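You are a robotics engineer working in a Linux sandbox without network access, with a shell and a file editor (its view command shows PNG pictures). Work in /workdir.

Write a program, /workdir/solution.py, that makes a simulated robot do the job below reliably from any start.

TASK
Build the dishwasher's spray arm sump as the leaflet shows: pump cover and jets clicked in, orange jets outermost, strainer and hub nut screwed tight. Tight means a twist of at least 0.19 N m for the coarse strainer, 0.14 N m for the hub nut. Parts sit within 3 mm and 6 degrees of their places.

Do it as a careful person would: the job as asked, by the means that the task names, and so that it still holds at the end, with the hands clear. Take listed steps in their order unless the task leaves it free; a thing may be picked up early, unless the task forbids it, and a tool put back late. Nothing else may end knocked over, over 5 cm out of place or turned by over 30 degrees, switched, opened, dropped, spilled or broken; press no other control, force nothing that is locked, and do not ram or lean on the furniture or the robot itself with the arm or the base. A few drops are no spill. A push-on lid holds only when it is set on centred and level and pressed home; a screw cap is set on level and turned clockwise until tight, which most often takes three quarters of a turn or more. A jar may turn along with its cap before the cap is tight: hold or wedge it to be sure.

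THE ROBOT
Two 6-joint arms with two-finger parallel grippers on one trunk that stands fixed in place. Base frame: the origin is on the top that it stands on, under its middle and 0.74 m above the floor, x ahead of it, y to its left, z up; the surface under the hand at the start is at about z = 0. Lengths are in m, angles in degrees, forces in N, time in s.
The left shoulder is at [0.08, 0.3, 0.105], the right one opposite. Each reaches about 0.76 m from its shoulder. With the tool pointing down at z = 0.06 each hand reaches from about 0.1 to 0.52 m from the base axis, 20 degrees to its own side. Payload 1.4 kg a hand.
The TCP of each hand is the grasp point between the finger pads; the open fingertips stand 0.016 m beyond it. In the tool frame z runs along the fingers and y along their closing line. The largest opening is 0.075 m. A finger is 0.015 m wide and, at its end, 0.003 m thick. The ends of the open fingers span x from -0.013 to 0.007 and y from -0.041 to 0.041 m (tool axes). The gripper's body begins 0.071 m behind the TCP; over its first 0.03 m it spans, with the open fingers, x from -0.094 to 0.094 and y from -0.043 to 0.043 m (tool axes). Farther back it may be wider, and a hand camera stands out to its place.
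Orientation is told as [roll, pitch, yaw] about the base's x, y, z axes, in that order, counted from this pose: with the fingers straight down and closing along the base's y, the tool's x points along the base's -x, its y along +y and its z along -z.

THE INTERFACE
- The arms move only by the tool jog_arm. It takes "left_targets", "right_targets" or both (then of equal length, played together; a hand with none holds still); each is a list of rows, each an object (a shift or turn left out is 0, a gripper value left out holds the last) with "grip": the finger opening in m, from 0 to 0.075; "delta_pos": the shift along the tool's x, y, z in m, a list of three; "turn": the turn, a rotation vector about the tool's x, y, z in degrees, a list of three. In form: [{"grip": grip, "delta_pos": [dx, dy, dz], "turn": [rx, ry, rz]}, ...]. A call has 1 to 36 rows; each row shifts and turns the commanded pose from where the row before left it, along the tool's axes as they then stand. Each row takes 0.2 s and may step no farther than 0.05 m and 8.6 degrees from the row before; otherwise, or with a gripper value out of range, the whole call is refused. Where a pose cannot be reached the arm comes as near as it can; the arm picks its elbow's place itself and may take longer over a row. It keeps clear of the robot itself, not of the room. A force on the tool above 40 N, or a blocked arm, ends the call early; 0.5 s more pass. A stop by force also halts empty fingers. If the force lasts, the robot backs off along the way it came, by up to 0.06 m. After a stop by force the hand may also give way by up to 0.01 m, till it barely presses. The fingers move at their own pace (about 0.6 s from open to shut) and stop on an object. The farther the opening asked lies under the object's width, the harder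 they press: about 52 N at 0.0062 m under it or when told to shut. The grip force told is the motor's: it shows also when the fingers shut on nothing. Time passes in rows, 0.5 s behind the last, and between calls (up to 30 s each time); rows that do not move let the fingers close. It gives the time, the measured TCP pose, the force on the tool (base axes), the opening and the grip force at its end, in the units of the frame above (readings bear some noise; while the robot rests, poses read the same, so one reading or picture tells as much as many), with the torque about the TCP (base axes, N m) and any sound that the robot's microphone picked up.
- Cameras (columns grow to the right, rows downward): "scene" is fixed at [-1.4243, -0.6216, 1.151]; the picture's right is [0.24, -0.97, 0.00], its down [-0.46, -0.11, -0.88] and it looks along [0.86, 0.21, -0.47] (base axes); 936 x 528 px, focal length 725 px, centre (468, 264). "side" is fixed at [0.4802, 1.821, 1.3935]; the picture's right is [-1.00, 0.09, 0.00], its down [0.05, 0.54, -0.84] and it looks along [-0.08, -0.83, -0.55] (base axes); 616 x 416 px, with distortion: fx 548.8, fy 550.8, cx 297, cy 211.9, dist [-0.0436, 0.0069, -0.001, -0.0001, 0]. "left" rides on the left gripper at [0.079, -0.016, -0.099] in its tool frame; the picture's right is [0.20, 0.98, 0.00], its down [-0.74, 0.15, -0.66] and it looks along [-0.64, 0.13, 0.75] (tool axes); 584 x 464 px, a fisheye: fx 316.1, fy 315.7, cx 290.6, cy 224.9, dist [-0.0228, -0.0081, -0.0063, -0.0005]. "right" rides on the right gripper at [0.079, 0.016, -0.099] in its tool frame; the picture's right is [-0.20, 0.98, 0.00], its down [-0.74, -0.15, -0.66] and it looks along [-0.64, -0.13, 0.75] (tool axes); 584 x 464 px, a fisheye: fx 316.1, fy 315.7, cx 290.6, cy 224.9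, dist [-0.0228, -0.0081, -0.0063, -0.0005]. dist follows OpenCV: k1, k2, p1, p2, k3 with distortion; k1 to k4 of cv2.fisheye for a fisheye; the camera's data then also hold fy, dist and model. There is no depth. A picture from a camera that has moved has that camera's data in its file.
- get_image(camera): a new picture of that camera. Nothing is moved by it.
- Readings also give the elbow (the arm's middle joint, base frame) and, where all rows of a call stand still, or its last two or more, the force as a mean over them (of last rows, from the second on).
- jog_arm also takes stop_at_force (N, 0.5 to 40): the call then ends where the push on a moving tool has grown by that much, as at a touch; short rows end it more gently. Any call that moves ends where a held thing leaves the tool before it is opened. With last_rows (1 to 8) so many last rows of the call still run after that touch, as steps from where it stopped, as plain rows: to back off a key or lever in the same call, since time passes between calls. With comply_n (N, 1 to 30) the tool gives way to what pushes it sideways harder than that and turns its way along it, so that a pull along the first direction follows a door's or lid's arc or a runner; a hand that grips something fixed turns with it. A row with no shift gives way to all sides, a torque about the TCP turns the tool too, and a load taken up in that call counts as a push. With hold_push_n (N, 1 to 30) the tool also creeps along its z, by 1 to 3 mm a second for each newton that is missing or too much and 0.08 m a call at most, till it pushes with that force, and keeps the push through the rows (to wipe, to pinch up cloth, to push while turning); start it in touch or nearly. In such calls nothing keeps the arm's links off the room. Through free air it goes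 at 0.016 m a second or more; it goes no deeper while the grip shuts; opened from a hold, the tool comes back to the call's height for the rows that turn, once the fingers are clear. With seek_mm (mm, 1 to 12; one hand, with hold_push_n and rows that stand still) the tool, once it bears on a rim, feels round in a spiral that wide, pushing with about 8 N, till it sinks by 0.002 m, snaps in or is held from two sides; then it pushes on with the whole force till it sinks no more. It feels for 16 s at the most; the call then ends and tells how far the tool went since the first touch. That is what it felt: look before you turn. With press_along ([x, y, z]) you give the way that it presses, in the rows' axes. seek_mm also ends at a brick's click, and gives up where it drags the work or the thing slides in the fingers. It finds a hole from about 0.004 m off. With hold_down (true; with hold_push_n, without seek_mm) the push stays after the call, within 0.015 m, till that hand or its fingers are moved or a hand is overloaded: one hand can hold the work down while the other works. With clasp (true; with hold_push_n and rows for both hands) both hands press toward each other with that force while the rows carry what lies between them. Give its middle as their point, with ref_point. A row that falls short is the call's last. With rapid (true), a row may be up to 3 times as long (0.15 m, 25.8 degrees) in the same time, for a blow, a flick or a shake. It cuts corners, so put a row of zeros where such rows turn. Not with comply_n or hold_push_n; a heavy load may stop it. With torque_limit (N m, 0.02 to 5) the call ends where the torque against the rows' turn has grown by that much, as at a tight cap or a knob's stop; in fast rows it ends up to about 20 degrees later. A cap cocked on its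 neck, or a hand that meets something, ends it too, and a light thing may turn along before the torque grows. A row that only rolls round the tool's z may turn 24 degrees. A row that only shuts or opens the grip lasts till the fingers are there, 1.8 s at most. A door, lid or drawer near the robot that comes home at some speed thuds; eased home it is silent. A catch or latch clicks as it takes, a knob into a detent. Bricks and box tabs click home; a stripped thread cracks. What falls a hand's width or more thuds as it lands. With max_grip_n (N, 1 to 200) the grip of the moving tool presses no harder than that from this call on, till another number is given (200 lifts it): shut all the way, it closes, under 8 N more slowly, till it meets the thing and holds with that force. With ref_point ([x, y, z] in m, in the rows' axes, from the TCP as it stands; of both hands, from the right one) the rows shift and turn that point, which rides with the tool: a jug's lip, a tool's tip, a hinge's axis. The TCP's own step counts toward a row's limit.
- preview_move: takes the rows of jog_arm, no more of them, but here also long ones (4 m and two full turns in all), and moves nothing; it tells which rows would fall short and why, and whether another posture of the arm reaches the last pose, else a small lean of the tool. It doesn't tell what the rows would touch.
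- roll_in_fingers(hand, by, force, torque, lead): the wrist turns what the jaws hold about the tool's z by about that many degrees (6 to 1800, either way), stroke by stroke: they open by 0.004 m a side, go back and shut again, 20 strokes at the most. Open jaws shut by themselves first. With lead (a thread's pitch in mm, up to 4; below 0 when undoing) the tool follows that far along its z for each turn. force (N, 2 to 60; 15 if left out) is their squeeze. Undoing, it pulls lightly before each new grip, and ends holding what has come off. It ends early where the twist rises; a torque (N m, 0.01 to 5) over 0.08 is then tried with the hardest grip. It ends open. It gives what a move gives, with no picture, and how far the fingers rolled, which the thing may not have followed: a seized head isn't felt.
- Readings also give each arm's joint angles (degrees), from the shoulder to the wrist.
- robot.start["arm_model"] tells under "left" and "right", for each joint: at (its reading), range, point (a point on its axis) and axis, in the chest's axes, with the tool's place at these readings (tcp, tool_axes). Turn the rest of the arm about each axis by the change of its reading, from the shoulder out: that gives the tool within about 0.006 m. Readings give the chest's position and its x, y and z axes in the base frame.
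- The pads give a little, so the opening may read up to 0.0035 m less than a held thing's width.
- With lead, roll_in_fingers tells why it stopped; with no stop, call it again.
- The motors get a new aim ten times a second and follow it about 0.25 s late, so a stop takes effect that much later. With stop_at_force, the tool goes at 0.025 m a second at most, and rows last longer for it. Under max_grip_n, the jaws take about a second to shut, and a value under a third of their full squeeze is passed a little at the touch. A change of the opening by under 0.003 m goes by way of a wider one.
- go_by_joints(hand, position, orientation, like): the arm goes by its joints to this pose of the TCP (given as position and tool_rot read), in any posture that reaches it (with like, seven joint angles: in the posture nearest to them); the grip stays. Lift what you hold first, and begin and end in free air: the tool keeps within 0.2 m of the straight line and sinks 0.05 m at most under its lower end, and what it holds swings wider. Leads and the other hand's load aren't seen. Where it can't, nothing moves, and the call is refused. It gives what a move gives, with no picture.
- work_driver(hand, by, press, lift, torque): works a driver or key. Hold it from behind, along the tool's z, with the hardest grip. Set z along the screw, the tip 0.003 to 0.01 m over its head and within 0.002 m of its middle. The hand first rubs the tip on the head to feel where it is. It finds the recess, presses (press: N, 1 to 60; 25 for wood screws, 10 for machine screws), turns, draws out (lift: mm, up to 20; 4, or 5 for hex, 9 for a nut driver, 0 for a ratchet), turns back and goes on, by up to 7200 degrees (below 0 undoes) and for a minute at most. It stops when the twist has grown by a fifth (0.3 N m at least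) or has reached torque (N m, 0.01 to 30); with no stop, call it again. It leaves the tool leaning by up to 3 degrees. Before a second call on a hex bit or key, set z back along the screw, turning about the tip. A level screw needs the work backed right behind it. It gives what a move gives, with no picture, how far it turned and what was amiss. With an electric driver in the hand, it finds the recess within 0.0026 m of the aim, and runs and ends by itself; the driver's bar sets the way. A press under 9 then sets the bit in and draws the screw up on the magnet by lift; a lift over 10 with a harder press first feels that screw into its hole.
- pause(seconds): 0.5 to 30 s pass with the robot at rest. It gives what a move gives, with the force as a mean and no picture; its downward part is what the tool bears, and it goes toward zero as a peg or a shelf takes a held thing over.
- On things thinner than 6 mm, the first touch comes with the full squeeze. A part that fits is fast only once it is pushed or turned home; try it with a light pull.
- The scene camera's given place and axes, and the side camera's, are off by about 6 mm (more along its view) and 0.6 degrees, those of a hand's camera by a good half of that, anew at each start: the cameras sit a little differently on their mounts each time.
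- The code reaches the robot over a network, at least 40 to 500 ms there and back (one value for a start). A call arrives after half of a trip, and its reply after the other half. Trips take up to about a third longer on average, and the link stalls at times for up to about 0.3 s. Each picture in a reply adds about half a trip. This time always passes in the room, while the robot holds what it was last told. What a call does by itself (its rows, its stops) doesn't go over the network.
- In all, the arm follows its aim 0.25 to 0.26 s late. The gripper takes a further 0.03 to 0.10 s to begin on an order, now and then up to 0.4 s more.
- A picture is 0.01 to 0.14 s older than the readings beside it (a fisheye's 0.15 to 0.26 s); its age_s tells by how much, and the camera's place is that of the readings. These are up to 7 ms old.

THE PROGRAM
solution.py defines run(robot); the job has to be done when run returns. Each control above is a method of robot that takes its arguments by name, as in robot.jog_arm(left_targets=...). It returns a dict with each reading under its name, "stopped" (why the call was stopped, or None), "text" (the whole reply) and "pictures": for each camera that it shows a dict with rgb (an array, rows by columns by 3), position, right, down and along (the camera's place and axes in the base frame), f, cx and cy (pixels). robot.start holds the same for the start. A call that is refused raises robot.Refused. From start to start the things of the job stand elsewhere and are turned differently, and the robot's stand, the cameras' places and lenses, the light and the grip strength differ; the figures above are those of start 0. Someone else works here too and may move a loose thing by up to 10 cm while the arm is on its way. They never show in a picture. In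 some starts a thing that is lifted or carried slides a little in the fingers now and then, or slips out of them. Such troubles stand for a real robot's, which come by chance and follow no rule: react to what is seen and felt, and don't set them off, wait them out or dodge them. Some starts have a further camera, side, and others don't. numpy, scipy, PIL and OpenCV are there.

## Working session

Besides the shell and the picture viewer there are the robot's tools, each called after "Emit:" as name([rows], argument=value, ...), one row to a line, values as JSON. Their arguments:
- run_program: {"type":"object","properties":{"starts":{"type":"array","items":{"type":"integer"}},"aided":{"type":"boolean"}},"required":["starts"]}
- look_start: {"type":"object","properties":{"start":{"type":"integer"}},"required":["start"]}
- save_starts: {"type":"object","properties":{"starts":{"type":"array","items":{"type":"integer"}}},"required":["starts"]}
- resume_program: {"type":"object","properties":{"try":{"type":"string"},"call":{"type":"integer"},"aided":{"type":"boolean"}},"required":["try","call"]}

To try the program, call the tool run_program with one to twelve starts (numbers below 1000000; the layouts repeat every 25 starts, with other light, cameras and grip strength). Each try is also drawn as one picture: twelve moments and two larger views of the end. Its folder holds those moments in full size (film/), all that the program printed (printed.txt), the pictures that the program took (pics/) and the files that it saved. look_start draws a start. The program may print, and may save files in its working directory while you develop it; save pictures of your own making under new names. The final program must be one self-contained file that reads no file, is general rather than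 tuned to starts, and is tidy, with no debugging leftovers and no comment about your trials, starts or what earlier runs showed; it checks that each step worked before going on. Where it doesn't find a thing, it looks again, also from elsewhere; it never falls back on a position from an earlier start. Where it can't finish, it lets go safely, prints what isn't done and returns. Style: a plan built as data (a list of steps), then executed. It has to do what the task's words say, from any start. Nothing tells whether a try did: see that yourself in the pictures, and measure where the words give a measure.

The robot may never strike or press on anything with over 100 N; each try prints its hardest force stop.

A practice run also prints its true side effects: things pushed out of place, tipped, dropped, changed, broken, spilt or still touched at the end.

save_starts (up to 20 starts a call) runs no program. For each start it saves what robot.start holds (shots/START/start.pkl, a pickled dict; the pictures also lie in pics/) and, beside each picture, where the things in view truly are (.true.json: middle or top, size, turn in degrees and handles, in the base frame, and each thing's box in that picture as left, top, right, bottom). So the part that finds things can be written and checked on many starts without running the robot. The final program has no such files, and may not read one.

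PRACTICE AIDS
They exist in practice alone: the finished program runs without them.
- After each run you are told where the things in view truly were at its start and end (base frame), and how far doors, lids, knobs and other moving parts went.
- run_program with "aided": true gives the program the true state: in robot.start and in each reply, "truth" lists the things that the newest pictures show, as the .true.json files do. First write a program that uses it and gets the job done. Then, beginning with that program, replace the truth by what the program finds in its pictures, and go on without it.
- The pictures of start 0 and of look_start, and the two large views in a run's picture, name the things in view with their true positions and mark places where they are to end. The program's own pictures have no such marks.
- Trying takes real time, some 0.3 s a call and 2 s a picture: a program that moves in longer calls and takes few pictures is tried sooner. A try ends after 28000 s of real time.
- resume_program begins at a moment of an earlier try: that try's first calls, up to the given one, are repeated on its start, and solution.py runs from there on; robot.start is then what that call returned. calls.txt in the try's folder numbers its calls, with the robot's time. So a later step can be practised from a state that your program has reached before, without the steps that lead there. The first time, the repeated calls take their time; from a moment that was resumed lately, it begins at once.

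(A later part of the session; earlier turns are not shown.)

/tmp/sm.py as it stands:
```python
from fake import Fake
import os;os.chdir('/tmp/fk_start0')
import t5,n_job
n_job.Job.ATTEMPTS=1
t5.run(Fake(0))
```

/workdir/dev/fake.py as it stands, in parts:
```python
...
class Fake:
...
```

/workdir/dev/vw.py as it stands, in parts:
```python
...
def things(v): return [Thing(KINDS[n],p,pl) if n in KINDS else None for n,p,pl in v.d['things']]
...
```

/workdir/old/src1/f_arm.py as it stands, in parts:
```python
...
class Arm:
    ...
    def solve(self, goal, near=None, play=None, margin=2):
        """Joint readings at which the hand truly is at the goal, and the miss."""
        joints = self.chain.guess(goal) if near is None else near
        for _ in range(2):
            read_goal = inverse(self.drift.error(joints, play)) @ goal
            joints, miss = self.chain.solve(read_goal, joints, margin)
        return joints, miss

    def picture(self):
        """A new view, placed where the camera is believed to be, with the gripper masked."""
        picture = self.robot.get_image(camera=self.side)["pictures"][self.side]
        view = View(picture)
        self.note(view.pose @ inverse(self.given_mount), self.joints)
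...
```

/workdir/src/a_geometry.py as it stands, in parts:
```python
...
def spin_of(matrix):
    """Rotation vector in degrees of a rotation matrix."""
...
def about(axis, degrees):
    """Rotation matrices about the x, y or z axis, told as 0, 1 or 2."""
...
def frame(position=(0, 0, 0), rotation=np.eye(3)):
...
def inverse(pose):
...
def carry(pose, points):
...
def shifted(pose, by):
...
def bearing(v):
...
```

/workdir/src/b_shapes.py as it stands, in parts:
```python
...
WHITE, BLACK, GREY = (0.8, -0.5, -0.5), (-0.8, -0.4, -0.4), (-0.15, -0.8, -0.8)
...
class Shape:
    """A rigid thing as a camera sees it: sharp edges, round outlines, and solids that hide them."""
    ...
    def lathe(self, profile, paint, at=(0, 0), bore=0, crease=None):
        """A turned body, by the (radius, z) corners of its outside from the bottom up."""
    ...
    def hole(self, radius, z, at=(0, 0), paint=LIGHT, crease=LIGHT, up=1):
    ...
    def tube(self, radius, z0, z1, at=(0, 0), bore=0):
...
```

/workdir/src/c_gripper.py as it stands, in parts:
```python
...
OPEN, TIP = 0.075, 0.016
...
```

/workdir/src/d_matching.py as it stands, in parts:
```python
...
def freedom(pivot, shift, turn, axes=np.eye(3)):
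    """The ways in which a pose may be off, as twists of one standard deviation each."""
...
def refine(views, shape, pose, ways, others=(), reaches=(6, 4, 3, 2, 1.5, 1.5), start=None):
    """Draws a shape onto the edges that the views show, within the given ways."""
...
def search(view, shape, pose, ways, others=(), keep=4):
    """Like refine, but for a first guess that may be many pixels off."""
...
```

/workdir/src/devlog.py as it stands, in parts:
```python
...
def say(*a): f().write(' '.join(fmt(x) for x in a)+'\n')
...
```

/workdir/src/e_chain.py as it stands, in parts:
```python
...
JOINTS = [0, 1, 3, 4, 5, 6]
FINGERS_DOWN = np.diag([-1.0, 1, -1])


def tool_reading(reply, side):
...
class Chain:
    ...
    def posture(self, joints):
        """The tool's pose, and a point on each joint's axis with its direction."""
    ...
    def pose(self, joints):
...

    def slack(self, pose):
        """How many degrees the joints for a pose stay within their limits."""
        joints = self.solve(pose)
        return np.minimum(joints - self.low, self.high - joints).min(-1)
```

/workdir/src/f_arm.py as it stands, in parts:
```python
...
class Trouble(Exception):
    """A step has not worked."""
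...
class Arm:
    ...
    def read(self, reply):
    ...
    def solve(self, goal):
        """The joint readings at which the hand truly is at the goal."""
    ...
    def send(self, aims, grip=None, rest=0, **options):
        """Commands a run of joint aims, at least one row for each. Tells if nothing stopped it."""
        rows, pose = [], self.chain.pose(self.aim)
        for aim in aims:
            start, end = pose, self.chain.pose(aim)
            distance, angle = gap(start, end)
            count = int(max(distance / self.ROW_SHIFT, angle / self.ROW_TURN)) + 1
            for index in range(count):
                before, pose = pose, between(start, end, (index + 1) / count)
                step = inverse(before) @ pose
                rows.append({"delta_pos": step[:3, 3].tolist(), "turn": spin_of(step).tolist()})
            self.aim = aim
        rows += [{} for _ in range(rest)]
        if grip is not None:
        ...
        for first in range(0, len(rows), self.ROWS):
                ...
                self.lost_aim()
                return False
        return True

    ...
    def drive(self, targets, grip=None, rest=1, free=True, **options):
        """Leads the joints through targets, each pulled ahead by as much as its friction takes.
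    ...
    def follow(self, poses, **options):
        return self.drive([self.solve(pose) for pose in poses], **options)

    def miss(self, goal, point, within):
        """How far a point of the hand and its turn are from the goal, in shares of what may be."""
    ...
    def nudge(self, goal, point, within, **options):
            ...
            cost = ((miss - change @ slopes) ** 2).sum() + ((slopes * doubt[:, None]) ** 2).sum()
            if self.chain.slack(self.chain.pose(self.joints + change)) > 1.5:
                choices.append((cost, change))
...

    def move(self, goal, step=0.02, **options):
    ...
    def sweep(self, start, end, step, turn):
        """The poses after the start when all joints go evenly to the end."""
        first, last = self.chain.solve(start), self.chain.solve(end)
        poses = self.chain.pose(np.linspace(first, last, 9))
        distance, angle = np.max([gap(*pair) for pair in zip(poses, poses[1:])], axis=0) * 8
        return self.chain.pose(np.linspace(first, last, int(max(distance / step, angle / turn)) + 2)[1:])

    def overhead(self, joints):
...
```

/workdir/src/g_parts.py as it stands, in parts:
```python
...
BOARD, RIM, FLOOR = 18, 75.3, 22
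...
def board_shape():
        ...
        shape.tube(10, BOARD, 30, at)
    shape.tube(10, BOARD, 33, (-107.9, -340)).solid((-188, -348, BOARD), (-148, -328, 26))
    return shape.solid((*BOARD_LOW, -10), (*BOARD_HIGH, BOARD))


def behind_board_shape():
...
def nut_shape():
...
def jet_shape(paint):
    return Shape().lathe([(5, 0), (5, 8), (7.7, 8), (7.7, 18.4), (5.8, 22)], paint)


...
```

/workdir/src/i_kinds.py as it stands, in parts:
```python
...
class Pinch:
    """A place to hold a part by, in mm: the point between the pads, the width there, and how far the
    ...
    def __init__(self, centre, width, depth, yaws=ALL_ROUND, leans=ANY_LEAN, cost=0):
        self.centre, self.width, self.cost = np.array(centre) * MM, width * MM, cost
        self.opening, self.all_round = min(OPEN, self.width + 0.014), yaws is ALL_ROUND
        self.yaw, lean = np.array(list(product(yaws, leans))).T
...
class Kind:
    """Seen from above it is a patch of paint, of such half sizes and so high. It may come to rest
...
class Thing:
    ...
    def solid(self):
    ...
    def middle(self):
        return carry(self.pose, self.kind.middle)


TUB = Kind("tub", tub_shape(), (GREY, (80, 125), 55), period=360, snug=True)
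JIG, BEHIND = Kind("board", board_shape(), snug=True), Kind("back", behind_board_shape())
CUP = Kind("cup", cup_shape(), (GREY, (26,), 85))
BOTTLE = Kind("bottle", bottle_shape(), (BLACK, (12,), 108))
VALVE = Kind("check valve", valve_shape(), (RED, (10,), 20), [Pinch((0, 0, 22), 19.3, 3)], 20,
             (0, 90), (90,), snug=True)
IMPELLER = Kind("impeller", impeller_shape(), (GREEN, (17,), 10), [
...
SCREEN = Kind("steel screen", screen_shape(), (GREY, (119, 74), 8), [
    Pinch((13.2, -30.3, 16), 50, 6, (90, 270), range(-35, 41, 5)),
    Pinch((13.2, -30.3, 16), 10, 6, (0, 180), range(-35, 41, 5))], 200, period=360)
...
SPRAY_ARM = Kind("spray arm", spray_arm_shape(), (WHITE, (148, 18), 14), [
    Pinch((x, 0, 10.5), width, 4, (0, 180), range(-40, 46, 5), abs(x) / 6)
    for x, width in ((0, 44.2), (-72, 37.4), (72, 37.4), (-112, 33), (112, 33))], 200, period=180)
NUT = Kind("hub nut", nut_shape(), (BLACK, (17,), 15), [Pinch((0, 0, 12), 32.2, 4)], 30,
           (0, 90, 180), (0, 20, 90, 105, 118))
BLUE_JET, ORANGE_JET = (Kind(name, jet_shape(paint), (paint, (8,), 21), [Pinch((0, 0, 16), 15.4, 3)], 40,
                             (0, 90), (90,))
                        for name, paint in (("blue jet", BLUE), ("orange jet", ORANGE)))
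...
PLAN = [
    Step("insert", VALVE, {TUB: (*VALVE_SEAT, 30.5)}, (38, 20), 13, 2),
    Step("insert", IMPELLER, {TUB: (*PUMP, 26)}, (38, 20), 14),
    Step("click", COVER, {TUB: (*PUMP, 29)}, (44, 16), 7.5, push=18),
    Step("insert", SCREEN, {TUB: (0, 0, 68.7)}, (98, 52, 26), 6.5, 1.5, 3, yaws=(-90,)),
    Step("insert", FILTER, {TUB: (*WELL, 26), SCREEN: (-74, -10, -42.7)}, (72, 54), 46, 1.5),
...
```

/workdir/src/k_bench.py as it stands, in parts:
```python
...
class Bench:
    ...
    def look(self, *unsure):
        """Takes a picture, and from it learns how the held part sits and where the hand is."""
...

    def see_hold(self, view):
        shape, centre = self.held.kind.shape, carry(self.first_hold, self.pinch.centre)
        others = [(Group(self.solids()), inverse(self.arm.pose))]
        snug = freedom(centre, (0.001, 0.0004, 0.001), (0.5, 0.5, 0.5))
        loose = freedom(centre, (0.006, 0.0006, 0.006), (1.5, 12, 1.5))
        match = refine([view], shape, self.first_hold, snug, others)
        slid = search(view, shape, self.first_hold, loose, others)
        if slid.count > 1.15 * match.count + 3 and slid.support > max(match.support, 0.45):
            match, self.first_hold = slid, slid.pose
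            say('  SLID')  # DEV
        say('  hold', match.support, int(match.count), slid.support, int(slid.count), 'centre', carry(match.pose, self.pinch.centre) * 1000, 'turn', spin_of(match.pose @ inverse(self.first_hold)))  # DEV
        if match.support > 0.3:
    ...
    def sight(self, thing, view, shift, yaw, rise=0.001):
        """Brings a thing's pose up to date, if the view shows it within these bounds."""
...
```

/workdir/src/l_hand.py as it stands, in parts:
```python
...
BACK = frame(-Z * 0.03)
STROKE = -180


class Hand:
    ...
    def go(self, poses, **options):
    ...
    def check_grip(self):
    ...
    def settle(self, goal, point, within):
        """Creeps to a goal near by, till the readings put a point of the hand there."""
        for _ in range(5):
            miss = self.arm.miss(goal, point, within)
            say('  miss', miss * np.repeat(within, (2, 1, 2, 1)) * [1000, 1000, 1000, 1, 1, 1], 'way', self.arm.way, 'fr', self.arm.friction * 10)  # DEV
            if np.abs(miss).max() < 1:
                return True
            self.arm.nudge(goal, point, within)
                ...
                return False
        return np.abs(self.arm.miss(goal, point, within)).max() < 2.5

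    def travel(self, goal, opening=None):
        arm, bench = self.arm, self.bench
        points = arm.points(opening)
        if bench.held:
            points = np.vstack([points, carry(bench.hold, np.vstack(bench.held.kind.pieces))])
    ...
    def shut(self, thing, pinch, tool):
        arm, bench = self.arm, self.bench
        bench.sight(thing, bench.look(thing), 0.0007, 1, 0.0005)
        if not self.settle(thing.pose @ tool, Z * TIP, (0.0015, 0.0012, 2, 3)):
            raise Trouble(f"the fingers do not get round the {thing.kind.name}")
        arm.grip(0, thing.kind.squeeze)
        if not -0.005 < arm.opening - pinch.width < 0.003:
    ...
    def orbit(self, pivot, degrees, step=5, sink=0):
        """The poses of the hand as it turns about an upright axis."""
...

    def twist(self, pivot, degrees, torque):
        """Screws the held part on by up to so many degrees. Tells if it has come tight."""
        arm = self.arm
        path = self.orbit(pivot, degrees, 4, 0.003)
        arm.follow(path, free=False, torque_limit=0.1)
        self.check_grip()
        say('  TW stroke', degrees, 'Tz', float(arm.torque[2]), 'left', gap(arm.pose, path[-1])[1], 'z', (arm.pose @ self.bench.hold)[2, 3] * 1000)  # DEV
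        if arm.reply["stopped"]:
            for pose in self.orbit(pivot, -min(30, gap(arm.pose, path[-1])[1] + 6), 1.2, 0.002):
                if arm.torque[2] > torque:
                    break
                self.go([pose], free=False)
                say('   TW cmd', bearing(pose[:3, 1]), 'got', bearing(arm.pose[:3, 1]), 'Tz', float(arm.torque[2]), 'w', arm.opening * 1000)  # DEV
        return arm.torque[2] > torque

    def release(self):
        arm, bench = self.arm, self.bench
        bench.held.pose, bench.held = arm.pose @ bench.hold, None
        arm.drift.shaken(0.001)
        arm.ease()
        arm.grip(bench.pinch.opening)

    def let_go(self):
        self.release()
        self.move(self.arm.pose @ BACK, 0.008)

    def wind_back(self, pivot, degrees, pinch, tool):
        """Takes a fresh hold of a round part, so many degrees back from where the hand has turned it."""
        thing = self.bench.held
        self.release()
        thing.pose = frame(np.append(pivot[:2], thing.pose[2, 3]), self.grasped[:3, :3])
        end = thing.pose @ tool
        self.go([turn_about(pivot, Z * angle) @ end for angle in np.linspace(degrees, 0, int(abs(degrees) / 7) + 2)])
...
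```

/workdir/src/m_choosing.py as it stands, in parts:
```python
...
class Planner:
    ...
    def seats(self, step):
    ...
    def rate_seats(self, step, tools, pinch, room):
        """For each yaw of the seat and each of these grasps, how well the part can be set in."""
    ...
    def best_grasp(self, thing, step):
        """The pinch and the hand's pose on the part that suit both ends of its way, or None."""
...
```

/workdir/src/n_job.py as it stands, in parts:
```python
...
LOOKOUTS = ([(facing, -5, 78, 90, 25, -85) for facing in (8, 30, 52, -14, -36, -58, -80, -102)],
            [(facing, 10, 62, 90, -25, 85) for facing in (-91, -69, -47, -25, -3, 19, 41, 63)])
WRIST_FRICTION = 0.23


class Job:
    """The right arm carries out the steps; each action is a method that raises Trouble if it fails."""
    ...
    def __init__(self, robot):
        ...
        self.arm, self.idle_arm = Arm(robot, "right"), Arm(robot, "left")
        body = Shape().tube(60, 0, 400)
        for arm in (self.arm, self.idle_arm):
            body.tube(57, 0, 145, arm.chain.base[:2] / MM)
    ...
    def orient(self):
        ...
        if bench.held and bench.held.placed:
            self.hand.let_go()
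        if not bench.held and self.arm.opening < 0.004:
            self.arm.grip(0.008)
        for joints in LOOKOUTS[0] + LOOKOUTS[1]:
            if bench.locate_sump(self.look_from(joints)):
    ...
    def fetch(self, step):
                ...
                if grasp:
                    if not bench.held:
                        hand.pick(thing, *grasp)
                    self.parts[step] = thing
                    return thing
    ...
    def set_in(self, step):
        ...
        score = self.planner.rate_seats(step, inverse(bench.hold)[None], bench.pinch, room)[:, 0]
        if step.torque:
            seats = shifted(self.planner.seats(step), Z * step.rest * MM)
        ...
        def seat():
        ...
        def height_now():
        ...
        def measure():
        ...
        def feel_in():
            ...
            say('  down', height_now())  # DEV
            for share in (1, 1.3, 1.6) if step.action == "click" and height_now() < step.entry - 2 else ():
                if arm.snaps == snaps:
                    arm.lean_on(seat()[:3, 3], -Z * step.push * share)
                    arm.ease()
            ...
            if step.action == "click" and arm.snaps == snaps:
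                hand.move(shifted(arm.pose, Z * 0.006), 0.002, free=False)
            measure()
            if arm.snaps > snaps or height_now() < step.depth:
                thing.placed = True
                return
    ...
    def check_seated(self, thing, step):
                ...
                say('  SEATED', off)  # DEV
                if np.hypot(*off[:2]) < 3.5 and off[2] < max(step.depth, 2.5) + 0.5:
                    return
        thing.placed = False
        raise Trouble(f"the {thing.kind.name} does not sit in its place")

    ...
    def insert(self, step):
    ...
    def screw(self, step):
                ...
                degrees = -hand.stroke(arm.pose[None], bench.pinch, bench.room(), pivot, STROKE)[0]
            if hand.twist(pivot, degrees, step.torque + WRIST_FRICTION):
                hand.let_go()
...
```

```bash
cd /workdir && cp -r src old/src_015 && cat > /tmp/ed.py <<'E'
import re
def sub(f,a,b,n=1):
    p='/workdir/src/'+f;s=open(p).read()
    assert s.count(a)>=1,(f,a)
    assert s.count(a)==n or n==0,(f,a,s.count(a))
    open(p,'w').write(s.replace(a,b))
E
cat > /tmp/e1.py <<'E'
import sys;sys.path.insert(0,'/tmp')
from ed import sub
# 1 jet model
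sub('g_parts.py','''    return Shape().lathe([(5, 0), (5, 8), (7.7, 8), (7.7, 18.4), (5.8, 22)], paint)''',
'''    shape = Shape().lathe([(3.5, 0), (4.5, 2.3), (4.5, 8), (7.75, 8), (7.75, 18.7), (5.7, 22)], paint)
    return shape.hole(1.6, 22)''')
# 7 washer holder
sub('g_parts.py','''    shape.tube(10, BOARD, 33, (-107.9, -340)).solid((-188, -348, BOARD), (-148, -328, 26))
''','''    shape.tube(10, BOARD, 33, (-107.9, -340)).solid((-188, -348, BOARD), (-148, -328, 26))
    for x in (-188, -151):
        shape.solid((x, -348, BOARD), (x + 3, -328, 31))
''')
# 5 wall, elbow reserve
sub('e_chain.py','''FINGERS_DOWN = np.diag([-1.0, 1, -1])
''','''FINGERS_DOWN = np.diag([-1.0, 1, -1])
WALL = -0.73
''')
sub('e_chain.py','''    def slack(self, pose):
        """How many degrees the joints for a pose stay within their limits."""
        joints = self.solve(pose)
        return np.minimum(joints - self.low, self.high - joints).min(-1)
''','''    def within(self, joints):
        """How many degrees these joints stay within their limits."""
        return np.minimum(joints - self.low, self.high - joints).min(-1)

    def off_wall(self, joints):
        """How far the wrist keeps from the wall at the table's right end."""
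        return self.posture(joints)[1][..., 3:5, 1].min(-1) - 0.055 - WALL

    def slack(self, pose):
        """How many degrees a pose stays from the joints' limits, a stretched elbow and the wall."""
        joints = self.solve(pose)
        return np.min([self.within(joints), joints[..., 2] - 20, self.off_wall(joints) / 0.002], axis=0)
''')
sub('f_arm.py','''        return self.drive([self.solve(pose) for pose in poses], **options)
''','''        targets = np.array([self.solve(pose) for pose in poses])
        if self.chain.within(targets).min() < -3:
            raise Trouble("the arm cannot reach that far")
        return self.drive(targets, **options)
''')
sub('f_arm.py','''self.chain.slack(self.chain.pose(self.joints + change)) > 1.5''','''self.chain.within(self.joints + change) > 1.5''')
sub('f_arm.py','''        """The poses after the start when all joints go evenly to the end."""
        first, last = self.chain.solve(start), self.chain.solve(end)
        poses = self.chain.pose(np.linspace(first, last, 9))
        distance, angle = np.max([gap(*pair) for pair in zip(poses, poses[1:])], axis=0) * 8
        return self.chain.pose(np.linspace(first, last, int(max(distance / step, angle / turn)) + 2)[1:])
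''','''        """The poses after the start when all joints go evenly to the end. By the wall the arm
        swings away before it stretches."""
        stations, joints = [self.chain.solve(start), self.chain.solve(end)], []
        room = self.chain.off_wall(np.linspace(*stations, 9))
        if room.min() < min(0.01, room[0], room[-1]):
            nearer, farther = sorted(stations, key=lambda station: station[0])
            stations.insert(1, np.append(farther[0], nearer[1:]))
        for first, last in zip(stations, stations[1:]):
            poses = self.chain.pose(np.linspace(first, last, 9))
            distance, angle = np.max([gap(*pair) for pair in zip(poses, poses[1:])], axis=0) * 8
            joints += [*np.linspace(first, last, int(max(distance / step, angle / turn)) + 2)[1:]]
        return self.chain.pose(np.array(joints))
''')
sub('n_job.py','''            [(facing, 10, 62, 90, -25, 85) for facing in (-91, -69, -47, -25, -3, 19, 41, 63)])''',
'''            [(facing, -5, 78, 90, -25, 85) for facing in (-91, -69)]
            + [(facing, 10, 62, 90, -25, 85) for facing in (-47, -25, -3, 19, 41, 63)])''')
sub('n_job.py','''        body = Shape().tube(60, 0, 400)
''','''        body = Shape().tube(60, 0, 400).solid((-150, -850, 0), (750, WALL / MM, 400))
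''')
# 2 SLID
sub('k_bench.py','''        snug = freedom(centre, (0.001, 0.0004, 0.001), (0.5, 0.5, 0.5))
        loose = freedom(centre, (0.006, 0.0006, 0.006), (1.5, 12, 1.5))
        match = refine([view], shape, self.first_hold, snug, others)
        slid = search(view, shape, self.first_hold, loose, others)
        if slid.count > 1.15 * match.count + 3 and slid.support > max(match.support, 0.45):
            match, self.first_hold = slid, slid.pose
            say('  SLID')  # DEV
''','''        first = self.first_hold
        match = refine([view], shape, first, freedom(centre, (0.001, 0.0004, 0.001), 0.5), others)
        for turn, gain, support in ((1.5, 3, 0.5), (12, 6, 0.62)):
            slid = search(view, shape, first, freedom(centre, (0.006, 0.0006, 0.006), (1, turn, 1)), others)
            if slid.count > 1.15 * match.count + gain and slid.support > max(match.support, support):
                match, self.first_hold = slid, slid.pose
                say('  SLID', turn, (slid.pose - first)[:3, 3] * 1000, spin_of(slid.pose @ inverse(first)))  # DEV
''')
sub('k_bench.py','''    def see_hold(self, view):
''','''    def see_hold(self, view):
        """Sees how the part sits in the fingers. It takes clear signs to believe that it has slid."""
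''')
# 3, 6
sub('i_kinds.py','min(OPEN, self.width + 0.014)','min(OPEN, 1.15 * self.width + 0.011)')
sub('i_kinds.py','''             (0, 90), (90,), snug=True)''','''             (0, 90), (50, 70, 90), snug=True)''')
sub('i_kinds.py','''                             (0, 90), (90,))''','''                             (0, 90), (50, 70, 90))''')
sub('l_hand.py','''        """Creeps to a goal near by, till the readings put a point of the hand there."""
        for _ in range(5):
''','''        """Creeps to a goal near by, till the readings put a point of the hand there, or nearly."""
        for attempt in range(8):
''')
sub('l_hand.py','''            if np.abs(miss).max() < 1:
''','''            if np.abs(miss).max() < 1.15 ** attempt:
''')
sub('l_hand.py','''        return np.abs(self.arm.miss(goal, point, within)).max() < 2.5
''','''        return False
''')
sub('l_hand.py','''        bench.sight(thing, bench.look(thing), 0.0007, 1, 0.0005)
        if not self.settle(thing.pose @ tool, Z * TIP, (0.0015, 0.0012, 2, 3)):
            raise Trouble(f"the fingers do not get round the {thing.kind.name}")
''','''        for _ in range(2):
            bench.sight(thing, bench.look(thing), 0.001, 1, 0.0005)
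            if self.settle(thing.pose @ tool, Z * TIP, (0.0015, 0.0012, 2, 3)):
                break
            self.move(arm.pose @ frame(-Z * 0.008), 0.004, free=False)
            self.settle(thing.pose @ tool @ frame(-Z * 0.01), Z * TIP, (0.0015, 0.003, 2, 3))
        else:
            raise Trouble(f"the fingers do not get round the {thing.kind.name}")
''')
# 4 twist
s=open('/workdir/src/l_hand.py').read()
a=s.index('    def twist(');b=s.index('    def release(')
s=s[:a]+'''    def twist(self, pivot, degrees, torque):
        """Screws the held part on by up to so many degrees. Tells if it has come tight.

        The hand turns fast while the thread runs free, and else creeps. The part is tight when the
        twist beyond the wrist's friction is well over the torque, or stays over it as the hand goes on.
        """
        arm, path = self.arm, self.orbit(pivot, degrees, 2, 0.003)
        done = straining = 0
        while done < len(path) - 1:
            ahead = 2 if straining == 0 else 1
            self.go(path[done + 1:done + ahead + 1], free=False, rest=2)
            done += ahead
            twist = arm.torque[2] - WRIST_FRICTION
            say('   TW cmd', bearing(path[min(done, len(path) - 1)][:3, 1]), 'got', bearing(arm.pose[:3, 1]), 'Tz', float(arm.torque[2]), 'w', arm.opening * 1000)  # DEV
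            straining = straining + 1 if twist > 0.8 * torque else 0
            if twist > 2.2 * torque or (straining > 20 and twist > 1.3 * torque):
                return True
            if not straining and done < len(path) - 1:
                if arm.follow(path[:done:-2][::-1], free=False, torque_limit=0.2):
                    done = len(path)
                else:
                    done = int(np.argmin([gap(arm.pose, pose)[1] for pose in path]))
                self.check_grip()
                say('  TW stroke', degrees, 'Tz', float(arm.torque[2]), 'left', gap(arm.pose, path[-1])[1], 'z', (arm.pose @ self.bench.hold)[2, 3] * 1000)  # DEV
        return False

'''+s[b:]
s=s.replace('STROKE = -180\n','STROKE, WRIST_FRICTION = -180, 0.13\n')
s=s.replace('''    def wind_back(self, pivot, degrees, pinch, tool):
        """Takes a fresh hold of a round part, so many degrees back from where the hand has turned it."""
        thing = self.bench.held
        self.release()
        thing.pose = frame(np.append(pivot[:2], thing.pose[2, 3]), self.grasped[:3, :3])
''','''    def wind_back(self, pivot, degrees, pinch, tool):
        """Takes a fresh hold of a round part, so many degrees back from where the hand has turned it."""
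        thing = self.bench.held
        self.release()
        thing.stand(pivot, bearing(self.grasped[:3, 0]))
''')
open('/workdir/src/l_hand.py','w').write(s)
sub('i_kinds.py','''        return carry(self.pose, self.kind.middle)

''','''        return carry(self.pose, self.kind.middle)

    def stand(self, axis, yaw):
        """Takes it to stand upright on an upright axis, as high as it was."""
        foot = np.append(axis[:2], self.middle[2]) - self.kind.middle
        self.pose = frame(foot, about(2, yaw))

''')
sub('n_job.py','WRIST_FRICTION = 0.23\n','')
sub('n_job.py','''            if not bench.held:
                degrees, grasp''','''            if not bench.held:
                thing.stand(pivot, bearing(thing.pose[:3, 0]))
                degrees, grasp''')
sub('n_job.py','step.torque + WRIST_FRICTION','step.torque')
sub('n_job.py','''                hand.let_go()
                bench.sight(thing, bench.look(thing), 0.001, 8, 0.002)
''','''                hand.let_go()
                thing.stand(pivot, bearing(thing.pose[:3, 0]))
                bench.sight(thing, bench.look(thing), 0.001, 8, 0.002)
''')
sub('i_kinds.py','''NUT = Kind("hub nut", nut_shape(), (BLACK, (17,), 15), [Pinch((0, 0, 12), 32.2, 4)], 30,''','''NUT = Kind("hub nut", nut_shape(), (BLACK, (17,), 15), [Pinch((0, 0, 12), 32.2, 4)], 40,''')
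# click guard
sub('n_job.py','''            for share in (1, 1.3, 1.6) if step.action == "click" and height_now() < step.entry - 2 else ():
                if arm.snaps == snaps:
''','''            for share in (0.4, 1, 1.3, 1.6) if step.action == "click" else ():
                if arm.snaps == snaps and -3 < height_now() < step.entry - 2:
''')
sub('n_job.py','''                hand.move(shifted(arm.pose, Z * 0.006), 0.002, free=False)
            measure()
            if arm.snaps > snaps or height_now() < step.depth:
''','''                hand.move(shifted(arm.pose, Z * 0.01), 0.002, free=False)
            measure()
            off = (thing.pose - seat())[:3, 3] / MM
            if arm.snaps > snaps or (np.hypot(*off[:2]) < 5 and step.rest - 8 < off[2] < step.depth):
''')
sub('n_job.py','''                if np.hypot(*off[:2]) < 3.5 and off[2] < max(step.depth, 2.5) + 0.5:
                    return
        thing.placed = False
''','''                upon = np.hypot(*off[:2]) < 3.5
                if upon and off[2] < (3 if step.torque else step.depth + 0.5):
                    return
        thing.placed = upon and step.torque > 0
''')
sub('n_job.py','''        arm, bench = self.arm, self.bench
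        for rung in (0, 5, 8):
''','''        arm, bench, upon = self.arm, self.bench, False
        for rung in (0, 5, 8):
''')
E
python /tmp/e1.py && cat > dev/t5.py <<'E'
"""full program from src, with logging"""
import sys;sys.path.insert(0,'/workdir/src')
import n_job
from n_job import *
import os,re,traceback,time
def run(robot):
    try: n_job.run(robot)
    except Exception: say(traceback.format_exc());print(traceback.format_exc()[-500:])
    say('CPU',time.process_time())
E
grep -n "return True$" -B3 -A3 src/l_hand.py | head -30; (time dev/py findtest.py 26,28,29,31,33,37) 2>&1 | tail -12 & (time dev/py plantest.py 26,28,29,31,33,37,38,40,42,43,45,47) > /tmp/pt.txt 2>&1; wait; cut -c1-420 /tmp/pt.txt
```

```text
64-            miss = self.arm.miss(goal, point, within)
65-            say('  miss', miss * np.repeat(within, (2, 1, 2, 1)) * [1000, 1000, 1000, 1, 1, 1], 'way', self.arm.way, 'fr', self.arm.friction * 10)  # DEV
66-            if np.abs(miss).max() < 1.15 ** attempt:
67:                return True
68-            self.arm.nudge(goal, point, within)
69-            self.check_grip()
70-            if np.linalg.norm(self.arm.force) > 16:
--
171-            say('   TW cmd', bearing(path[min(done, len(path) - 1)][:3, 1]), 'got', bearing(arm.pose[:3, 1]), 'Tz', float(arm.torque[2]), 'w', arm.opening * 1000)  # DEV
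172-            straining = straining + 1 if twist > 0.8 * torque else 0
173-            if twist > 2.2 * torque or (straining > 20 and twist > 1.3 * torque):
174:                return True
175-            if not straining and done < len(path) - 1:
176-                if arm.follow(path[:done:-2][::-1], free=False, torque_limit=0.2):
177-                    done = len(path)
26 14s 
28 14s   find steel screen [54.4 134.4 387.2 199.3 34.9 4.2] e15 tilt 4/0
29 15s 
31 19s steel screen NONE
33 15s steel screen NONE
37 15s steel screen NONE

real	1m33.127s
user	1m32.118s
sys	0m0.218s
26 coarse strainer ['axis [ 0.1 -1.   0.1]   lay 144.07 True [425.0 -427.5 44.3] axis [49.7 86.1 10.5] w55 pick z [ 0.6 -0.1 -0.8] put z [ 0.1  0.2 -1. ]'] then ['  option 55.40 84 8 52.98 45.07', '  option 55.40 88 8 40.98 41.07'] 0.2s
26 hub nut ['axis [-0.  0. -1.]   lay 170.05 True [130.0 -112.5 16.0] axis [96.6 25.9 0.0] w32 pick z [ 0.2 -0.7 -0.7] put z [ 0.7  0.2 -0.7]'] then ['  option 32.20 71 10 53.22 52.88', '  option 32.20 79 10 45.28 50.10'] 0.8s
29 coarse strainer ['axis [-0.  -1.   0.2]   lay 161.70 True [290.0 75.0 51.8] axis [20.8 0.0 97.8] w55 pick z [ 0.6 -0.  -0.8] put z [ 0.9 -0.  -0.4]'] then ['  option 11.20 12 11 57.28 57.28', '  option 55.40 168 144 57.59 53.42'] 0.3s
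31 steel screen [] the steel screen cannot be taken hold of where it lies [0.4 0.2 0. ] [0. 0. 1.]
33 impeller ['axis [ 0.1 -0.9 -0.5]   lay 124.54 True [317.5 55.0 38.6] axis [70.7 0.0 70.7] w34 pick z [ 0.5  0.3 -0.8] put z [ 0.8 -0.  -0.6]'] then ['  option 14.00 171 154 57.82 57.82'] 0.5s
33 steel screen [] the steel screen cannot be taken hold of where it lies [0.4 0.2 0. ] [0. 0. 1.]
37 steel screen [] the steel screen cannot be taken hold of where it lies [0.4 0.2 0. ] [0. 0. 1.]
38 coarse strainer ['axis [-0.  -1.   0.1]   lay 176.54 True [425.0 -427.5 44.3] axis [49.7 86.1 10.5] w55 pick z [ 0.1 -0.2 -1. ] put z [ 0.1  0.2 -1. ]'] then ['  option 11.20 1 1 46.89 51.07', '  option 11.20 1 1 34.89 51.07', '  option 55.40 81 8 52.98 45.07', '  option 55.40 85 8 40.98 41.07'] 0.4s
40 impeller ['axis [-0.7 -0.   0.7]   lay 177.91 True [307.5 62.5 30.0] axis [0.0 0.0 100.0] w14 pick z [-0.1  0.2 -1. ] put z [ 0.7 -0.2 -0.6]'] then ['  option 14.00 168 149 57.82 57.82'] 0.4s
40 steel screen [] the steel screen cannot be taken hold of where it lies [0.4 0.2 0. ] [0. 0. 1.]
43 hub nut ['axis [ 0. -0. -1.]   lay 164.53 True [130.0 -112.5 17.4] axis [93.3 25.0 -25.9] w32 pick z [-0.2  0.4 -0.9] put z [ 0.7  0.2 -0.6]'] then ['  option 32.20 71 10 53.22 52.88', '  option 32.20 79 10 45.28 50.10'] 0.7s
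45 coarse strainer ['axis [ 0.  -1.   0.1]   lay 176.03 True [425.0 -427.5 44.5] axis [49.7 86.1 10.5] w55 pick z [-0.1 -0.4 -0.9] put z [ 0.2  0.3 -0.9]'] then ['  option 55.40 85 8 52.95 45.07', '  option 55.40 91 8 40.95 41.07'] 0.4s
47 steel screen [] the steel screen cannot be taken hold of where it lies [0.4 0.2 0. ] [0. 0. 1.]

real	3m23.937s
user	3m22.141s
sys	0m0.260s
```

```bash
cd /workdir && grep -h "^grasp steel" runs/015*/dev.txt; cat > /tmp/e2.py <<'E'
import sys;sys.path.insert(0,'/tmp')
from ed import sub
sub('e_chain.py','''        """How many degrees a pose stays from the joints' limits, a stretched elbow and the wall."""
        joints = self.solve(pose)
        return np.min([self.within(joints), joints[..., 2] - 20, self.off_wall(joints) / 0.002], axis=0)
''','''        """How many degrees a pose stays from the joints' limits, a stretched elbow and the wall."""
        joints = self.solve(pose)
        return np.min([self.within(joints), joints[..., 2] / 2.5 - 1, self.off_wall(joints) / 0.002], axis=0)
''')
E
python /tmp/e2.py; cat > /tmp/reach.py <<'E'
from ds import *
from fake import Fake
import n_job,m_choosing,devlog,time,os
from n_job import *
os.chdir('/tmp');m_choosing.say=lambda *a:0
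job=Job(Fake(0));b=job.bench
for t in b.things[1:]: t.pose=J
t=Thing(SCREEN,frame((.373,.195,.027),about(2,180)));b.things.append(t)
for dy in (-.04,0,.02,.04,.06,.08):
  row=[]
  for dx in (-.06,-.03,0,.03,.06):
    t.pose=frame((.373+dx,.195+dy,.027),about(2,180))
    g=job.planner.best_grasp(t,PLAN[3])
    row.append('%2.0f/%2.0f'%(job.arm.chain.solve(t.pose@g[1])[2],g[0].width*1000) if g else '  -  ')
  print(dy,row)
for step in PLAN[:9]:
    if step.kind is not SCREEN: b.things.append(Thing(step.kind,job.planner.seats(step)[0],True))
    else: t.pose=job.planner.seats(step)[0];t.placed=True
arm=b.one(SPRAY_ARM)
for yaw in range(0,180,30):
  arm.pose=frame(arm.pose[:3,3],about(2,yaw));row=[]
  for step in PLAN[9:-1]:
    if step.action=='click':
        j=Thing(step.kind,frame((.265,-.451,.022)));b.things.append(j);g=job.planner.best_grasp(j,step)
        if g:
            sc=job.planner.rate_seats(step,g[1][None],g[0],b.room(j))[:,0];T=job.planner.seats(step)[sc.argmax()]@g[1]
            row.append('%d: %.0f e%.0f z%.2f'%(step.seat[SPRAY_ARM][0],sc.max(),job.arm.chain.solve(T)[2],T[2,2]))
        else: row.append('%d: -'%step.seat[SPRAY_ARM][0])
        b.things.remove(j)
  print(yaw,row)
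E
dev/py /tmp/reach.py
```

```text
grasp steel screen width 50.00 tool z [3.2 57.3 -81.9] joints [48.7 54.5 31.1 65.4 20.8 32.4]
grasp steel screen width 50.00 tool z [-0.2 57.0 -82.2] joints [50.7 51.6 36.5 63.8 21.3 34.0]
grasp steel screen width 50.00 tool z [2.3 56.7 -82.3] joints [49.6 52.7 34.2 64.5 20.5 33.0]
grasp steel screen width 50.00 tool z [-0.5 57.8 -81.6] joints [51.5 50.1 39.8 61.3 21.3 33.6]
grasp steel screen width 50.00 tool z [-0.3 57.4 -81.9] joints [51.2 50.1 39.5 61.9 21.2 33.6]
-0.04 ['41/10', '33/10', '27/10', '  -  ', '  -  ']
0 ['  -  ', '  -  ', '  -  ', '  -  ', '  -  ']
0.02 ['  -  ', '  -  ', '  -  ', '  -  ', '  -  ']
0.04 ['  -  ', '  -  ', '  -  ', '  -  ', '  -  ']
0.06 ['  -  ', '  -  ', '  -  ', '  -  ', '  -  ']
0.08 ['  -  ', '  -  ', '  -  ', '  -  ', '  -  ']
0 ['-52: 57 e68 z-0.94', '52: 55 e42 z-0.91', '-92: 57 e78 z-0.94', '92: 54 e47 z-0.82', '-132: 58 e81 z-0.97', '132: -']
30 ['-52: 57 e69 z-0.94', '52: 54 e41 z-0.91', '-92: 57 e79 z-0.94', '92: 54 e47 z-0.82', '-132: 58 e83 z-0.97', '132: 50 e48 z-0.71']
60 ['-52: 57 e64 z-0.94', '52: 55 e46 z-0.91', '-92: 57 e72 z-0.94', '92: 54 e43 z-0.87', '-132: 57 e77 z-0.94', '132: 53 e40 z-0.82']
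90 ['-52: 57 e58 z-0.94', '52: 55 e44 z-0.94', '-92: 57 e59 z-0.94', '92: 55 e46 z-0.91', '-132: 57 e61 z-0.94', '132: 54 e47 z-0.87']
120 ['-52: 56 e46 z-0.94', '52: 57 e55 z-0.94', '-92: 55 e41 z-0.94', '92: 57 e56 z-0.94', '-132: 55 e44 z-0.91', '132: 57 e54 z-0.94']
150 ['-52: 55 e48 z-0.91', '52: 57 e62 z-0.94', '-92: 54 e46 z-0.87', '92: 57 e68 z-0.94', '-132: 54 e45 z-0.82', '132: 57 e73 z-0.94']
```

```bash
cd /workdir && sed -i 's/about(2,180)/about(2,0)/' /tmp/reach.py dev/plantest.py && dev/py /tmp/reach.py | head -6; grep -h "has been moved\|not where it was" runs/01*/dev.txt | sort | uniq -c; ls runs/015_start75; cat runs/015_start75/printed.txt | head
```

```text
-0.04 ['42/50', '42/50', '42/50', '27/50', '36/50']
0 ['46/50', '47/50', '47/50', '34/50', '  -  ']
0.02 ['48/50', '38/50', '38/50', '  -  ', '  -  ']
0.04 ['39/50', '41/50', '27/50', '  -  ', '  -  ']
0.06 ['41/50', '29/50', '  -  ', '  -  ', '  -  ']
0.08 ['30/50', '  -  ', '  -  ', '  -  ', '  -  ']
      1 TROUBLE the blue jet is not where it was
      7 TROUBLE the coarse strainer is not where it was
      1 TROUBLE the fine filter is not where it was
      1 TROUBLE the pump cover is not where it was
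calls.txt
dev.txt
film
film.png
pics
printed.txt
solution.py
v
insert the impeller: the fingers do not get round the impeller
screw the coarse strainer: the coarse strainer is not where it was
screw the coarse strainer: the coarse strainer is not where it was
screw the coarse strainer: the coarse strainer is not where it was
screw the coarse strainer: the coarse strainer is not where it was
screw the coarse strainer: the coarse strainer is not where it was
Not done: screw the coarse strainer; insert the thrust washer; insert the spray arm; screw the hub nut; click the blue jet; align the spray arm; click the blue jet; click the blue jet; click the blue jet; click the orange jet; click the orange jet; align the spray arm
```

```bash
cd /workdir && mkdir -p /tmp/fk_start0 && timeout 500 dev/py /tmp/sm.py 2>&1 | tail -8; (while true; do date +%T | tr '\n' ' '; free -m | awk '/Mem/{print $3, $7}'; sleep 20; done > /tmp/mem.txt 2>&1 &)
```

```text
insert the check valve: the sump is nowhere to be seen
Not done: insert the check valve; insert the impeller; click the pump cover; insert the steel screen; insert the fine filter; screw the coarse strainer; insert the thrust washer; insert the spray arm; screw the hub nut; click the blue jet; align the spray arm; click the blue jet; click the blue jet; click the blue jet; click the orange jet; click the orange jet; align the spray arm
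```

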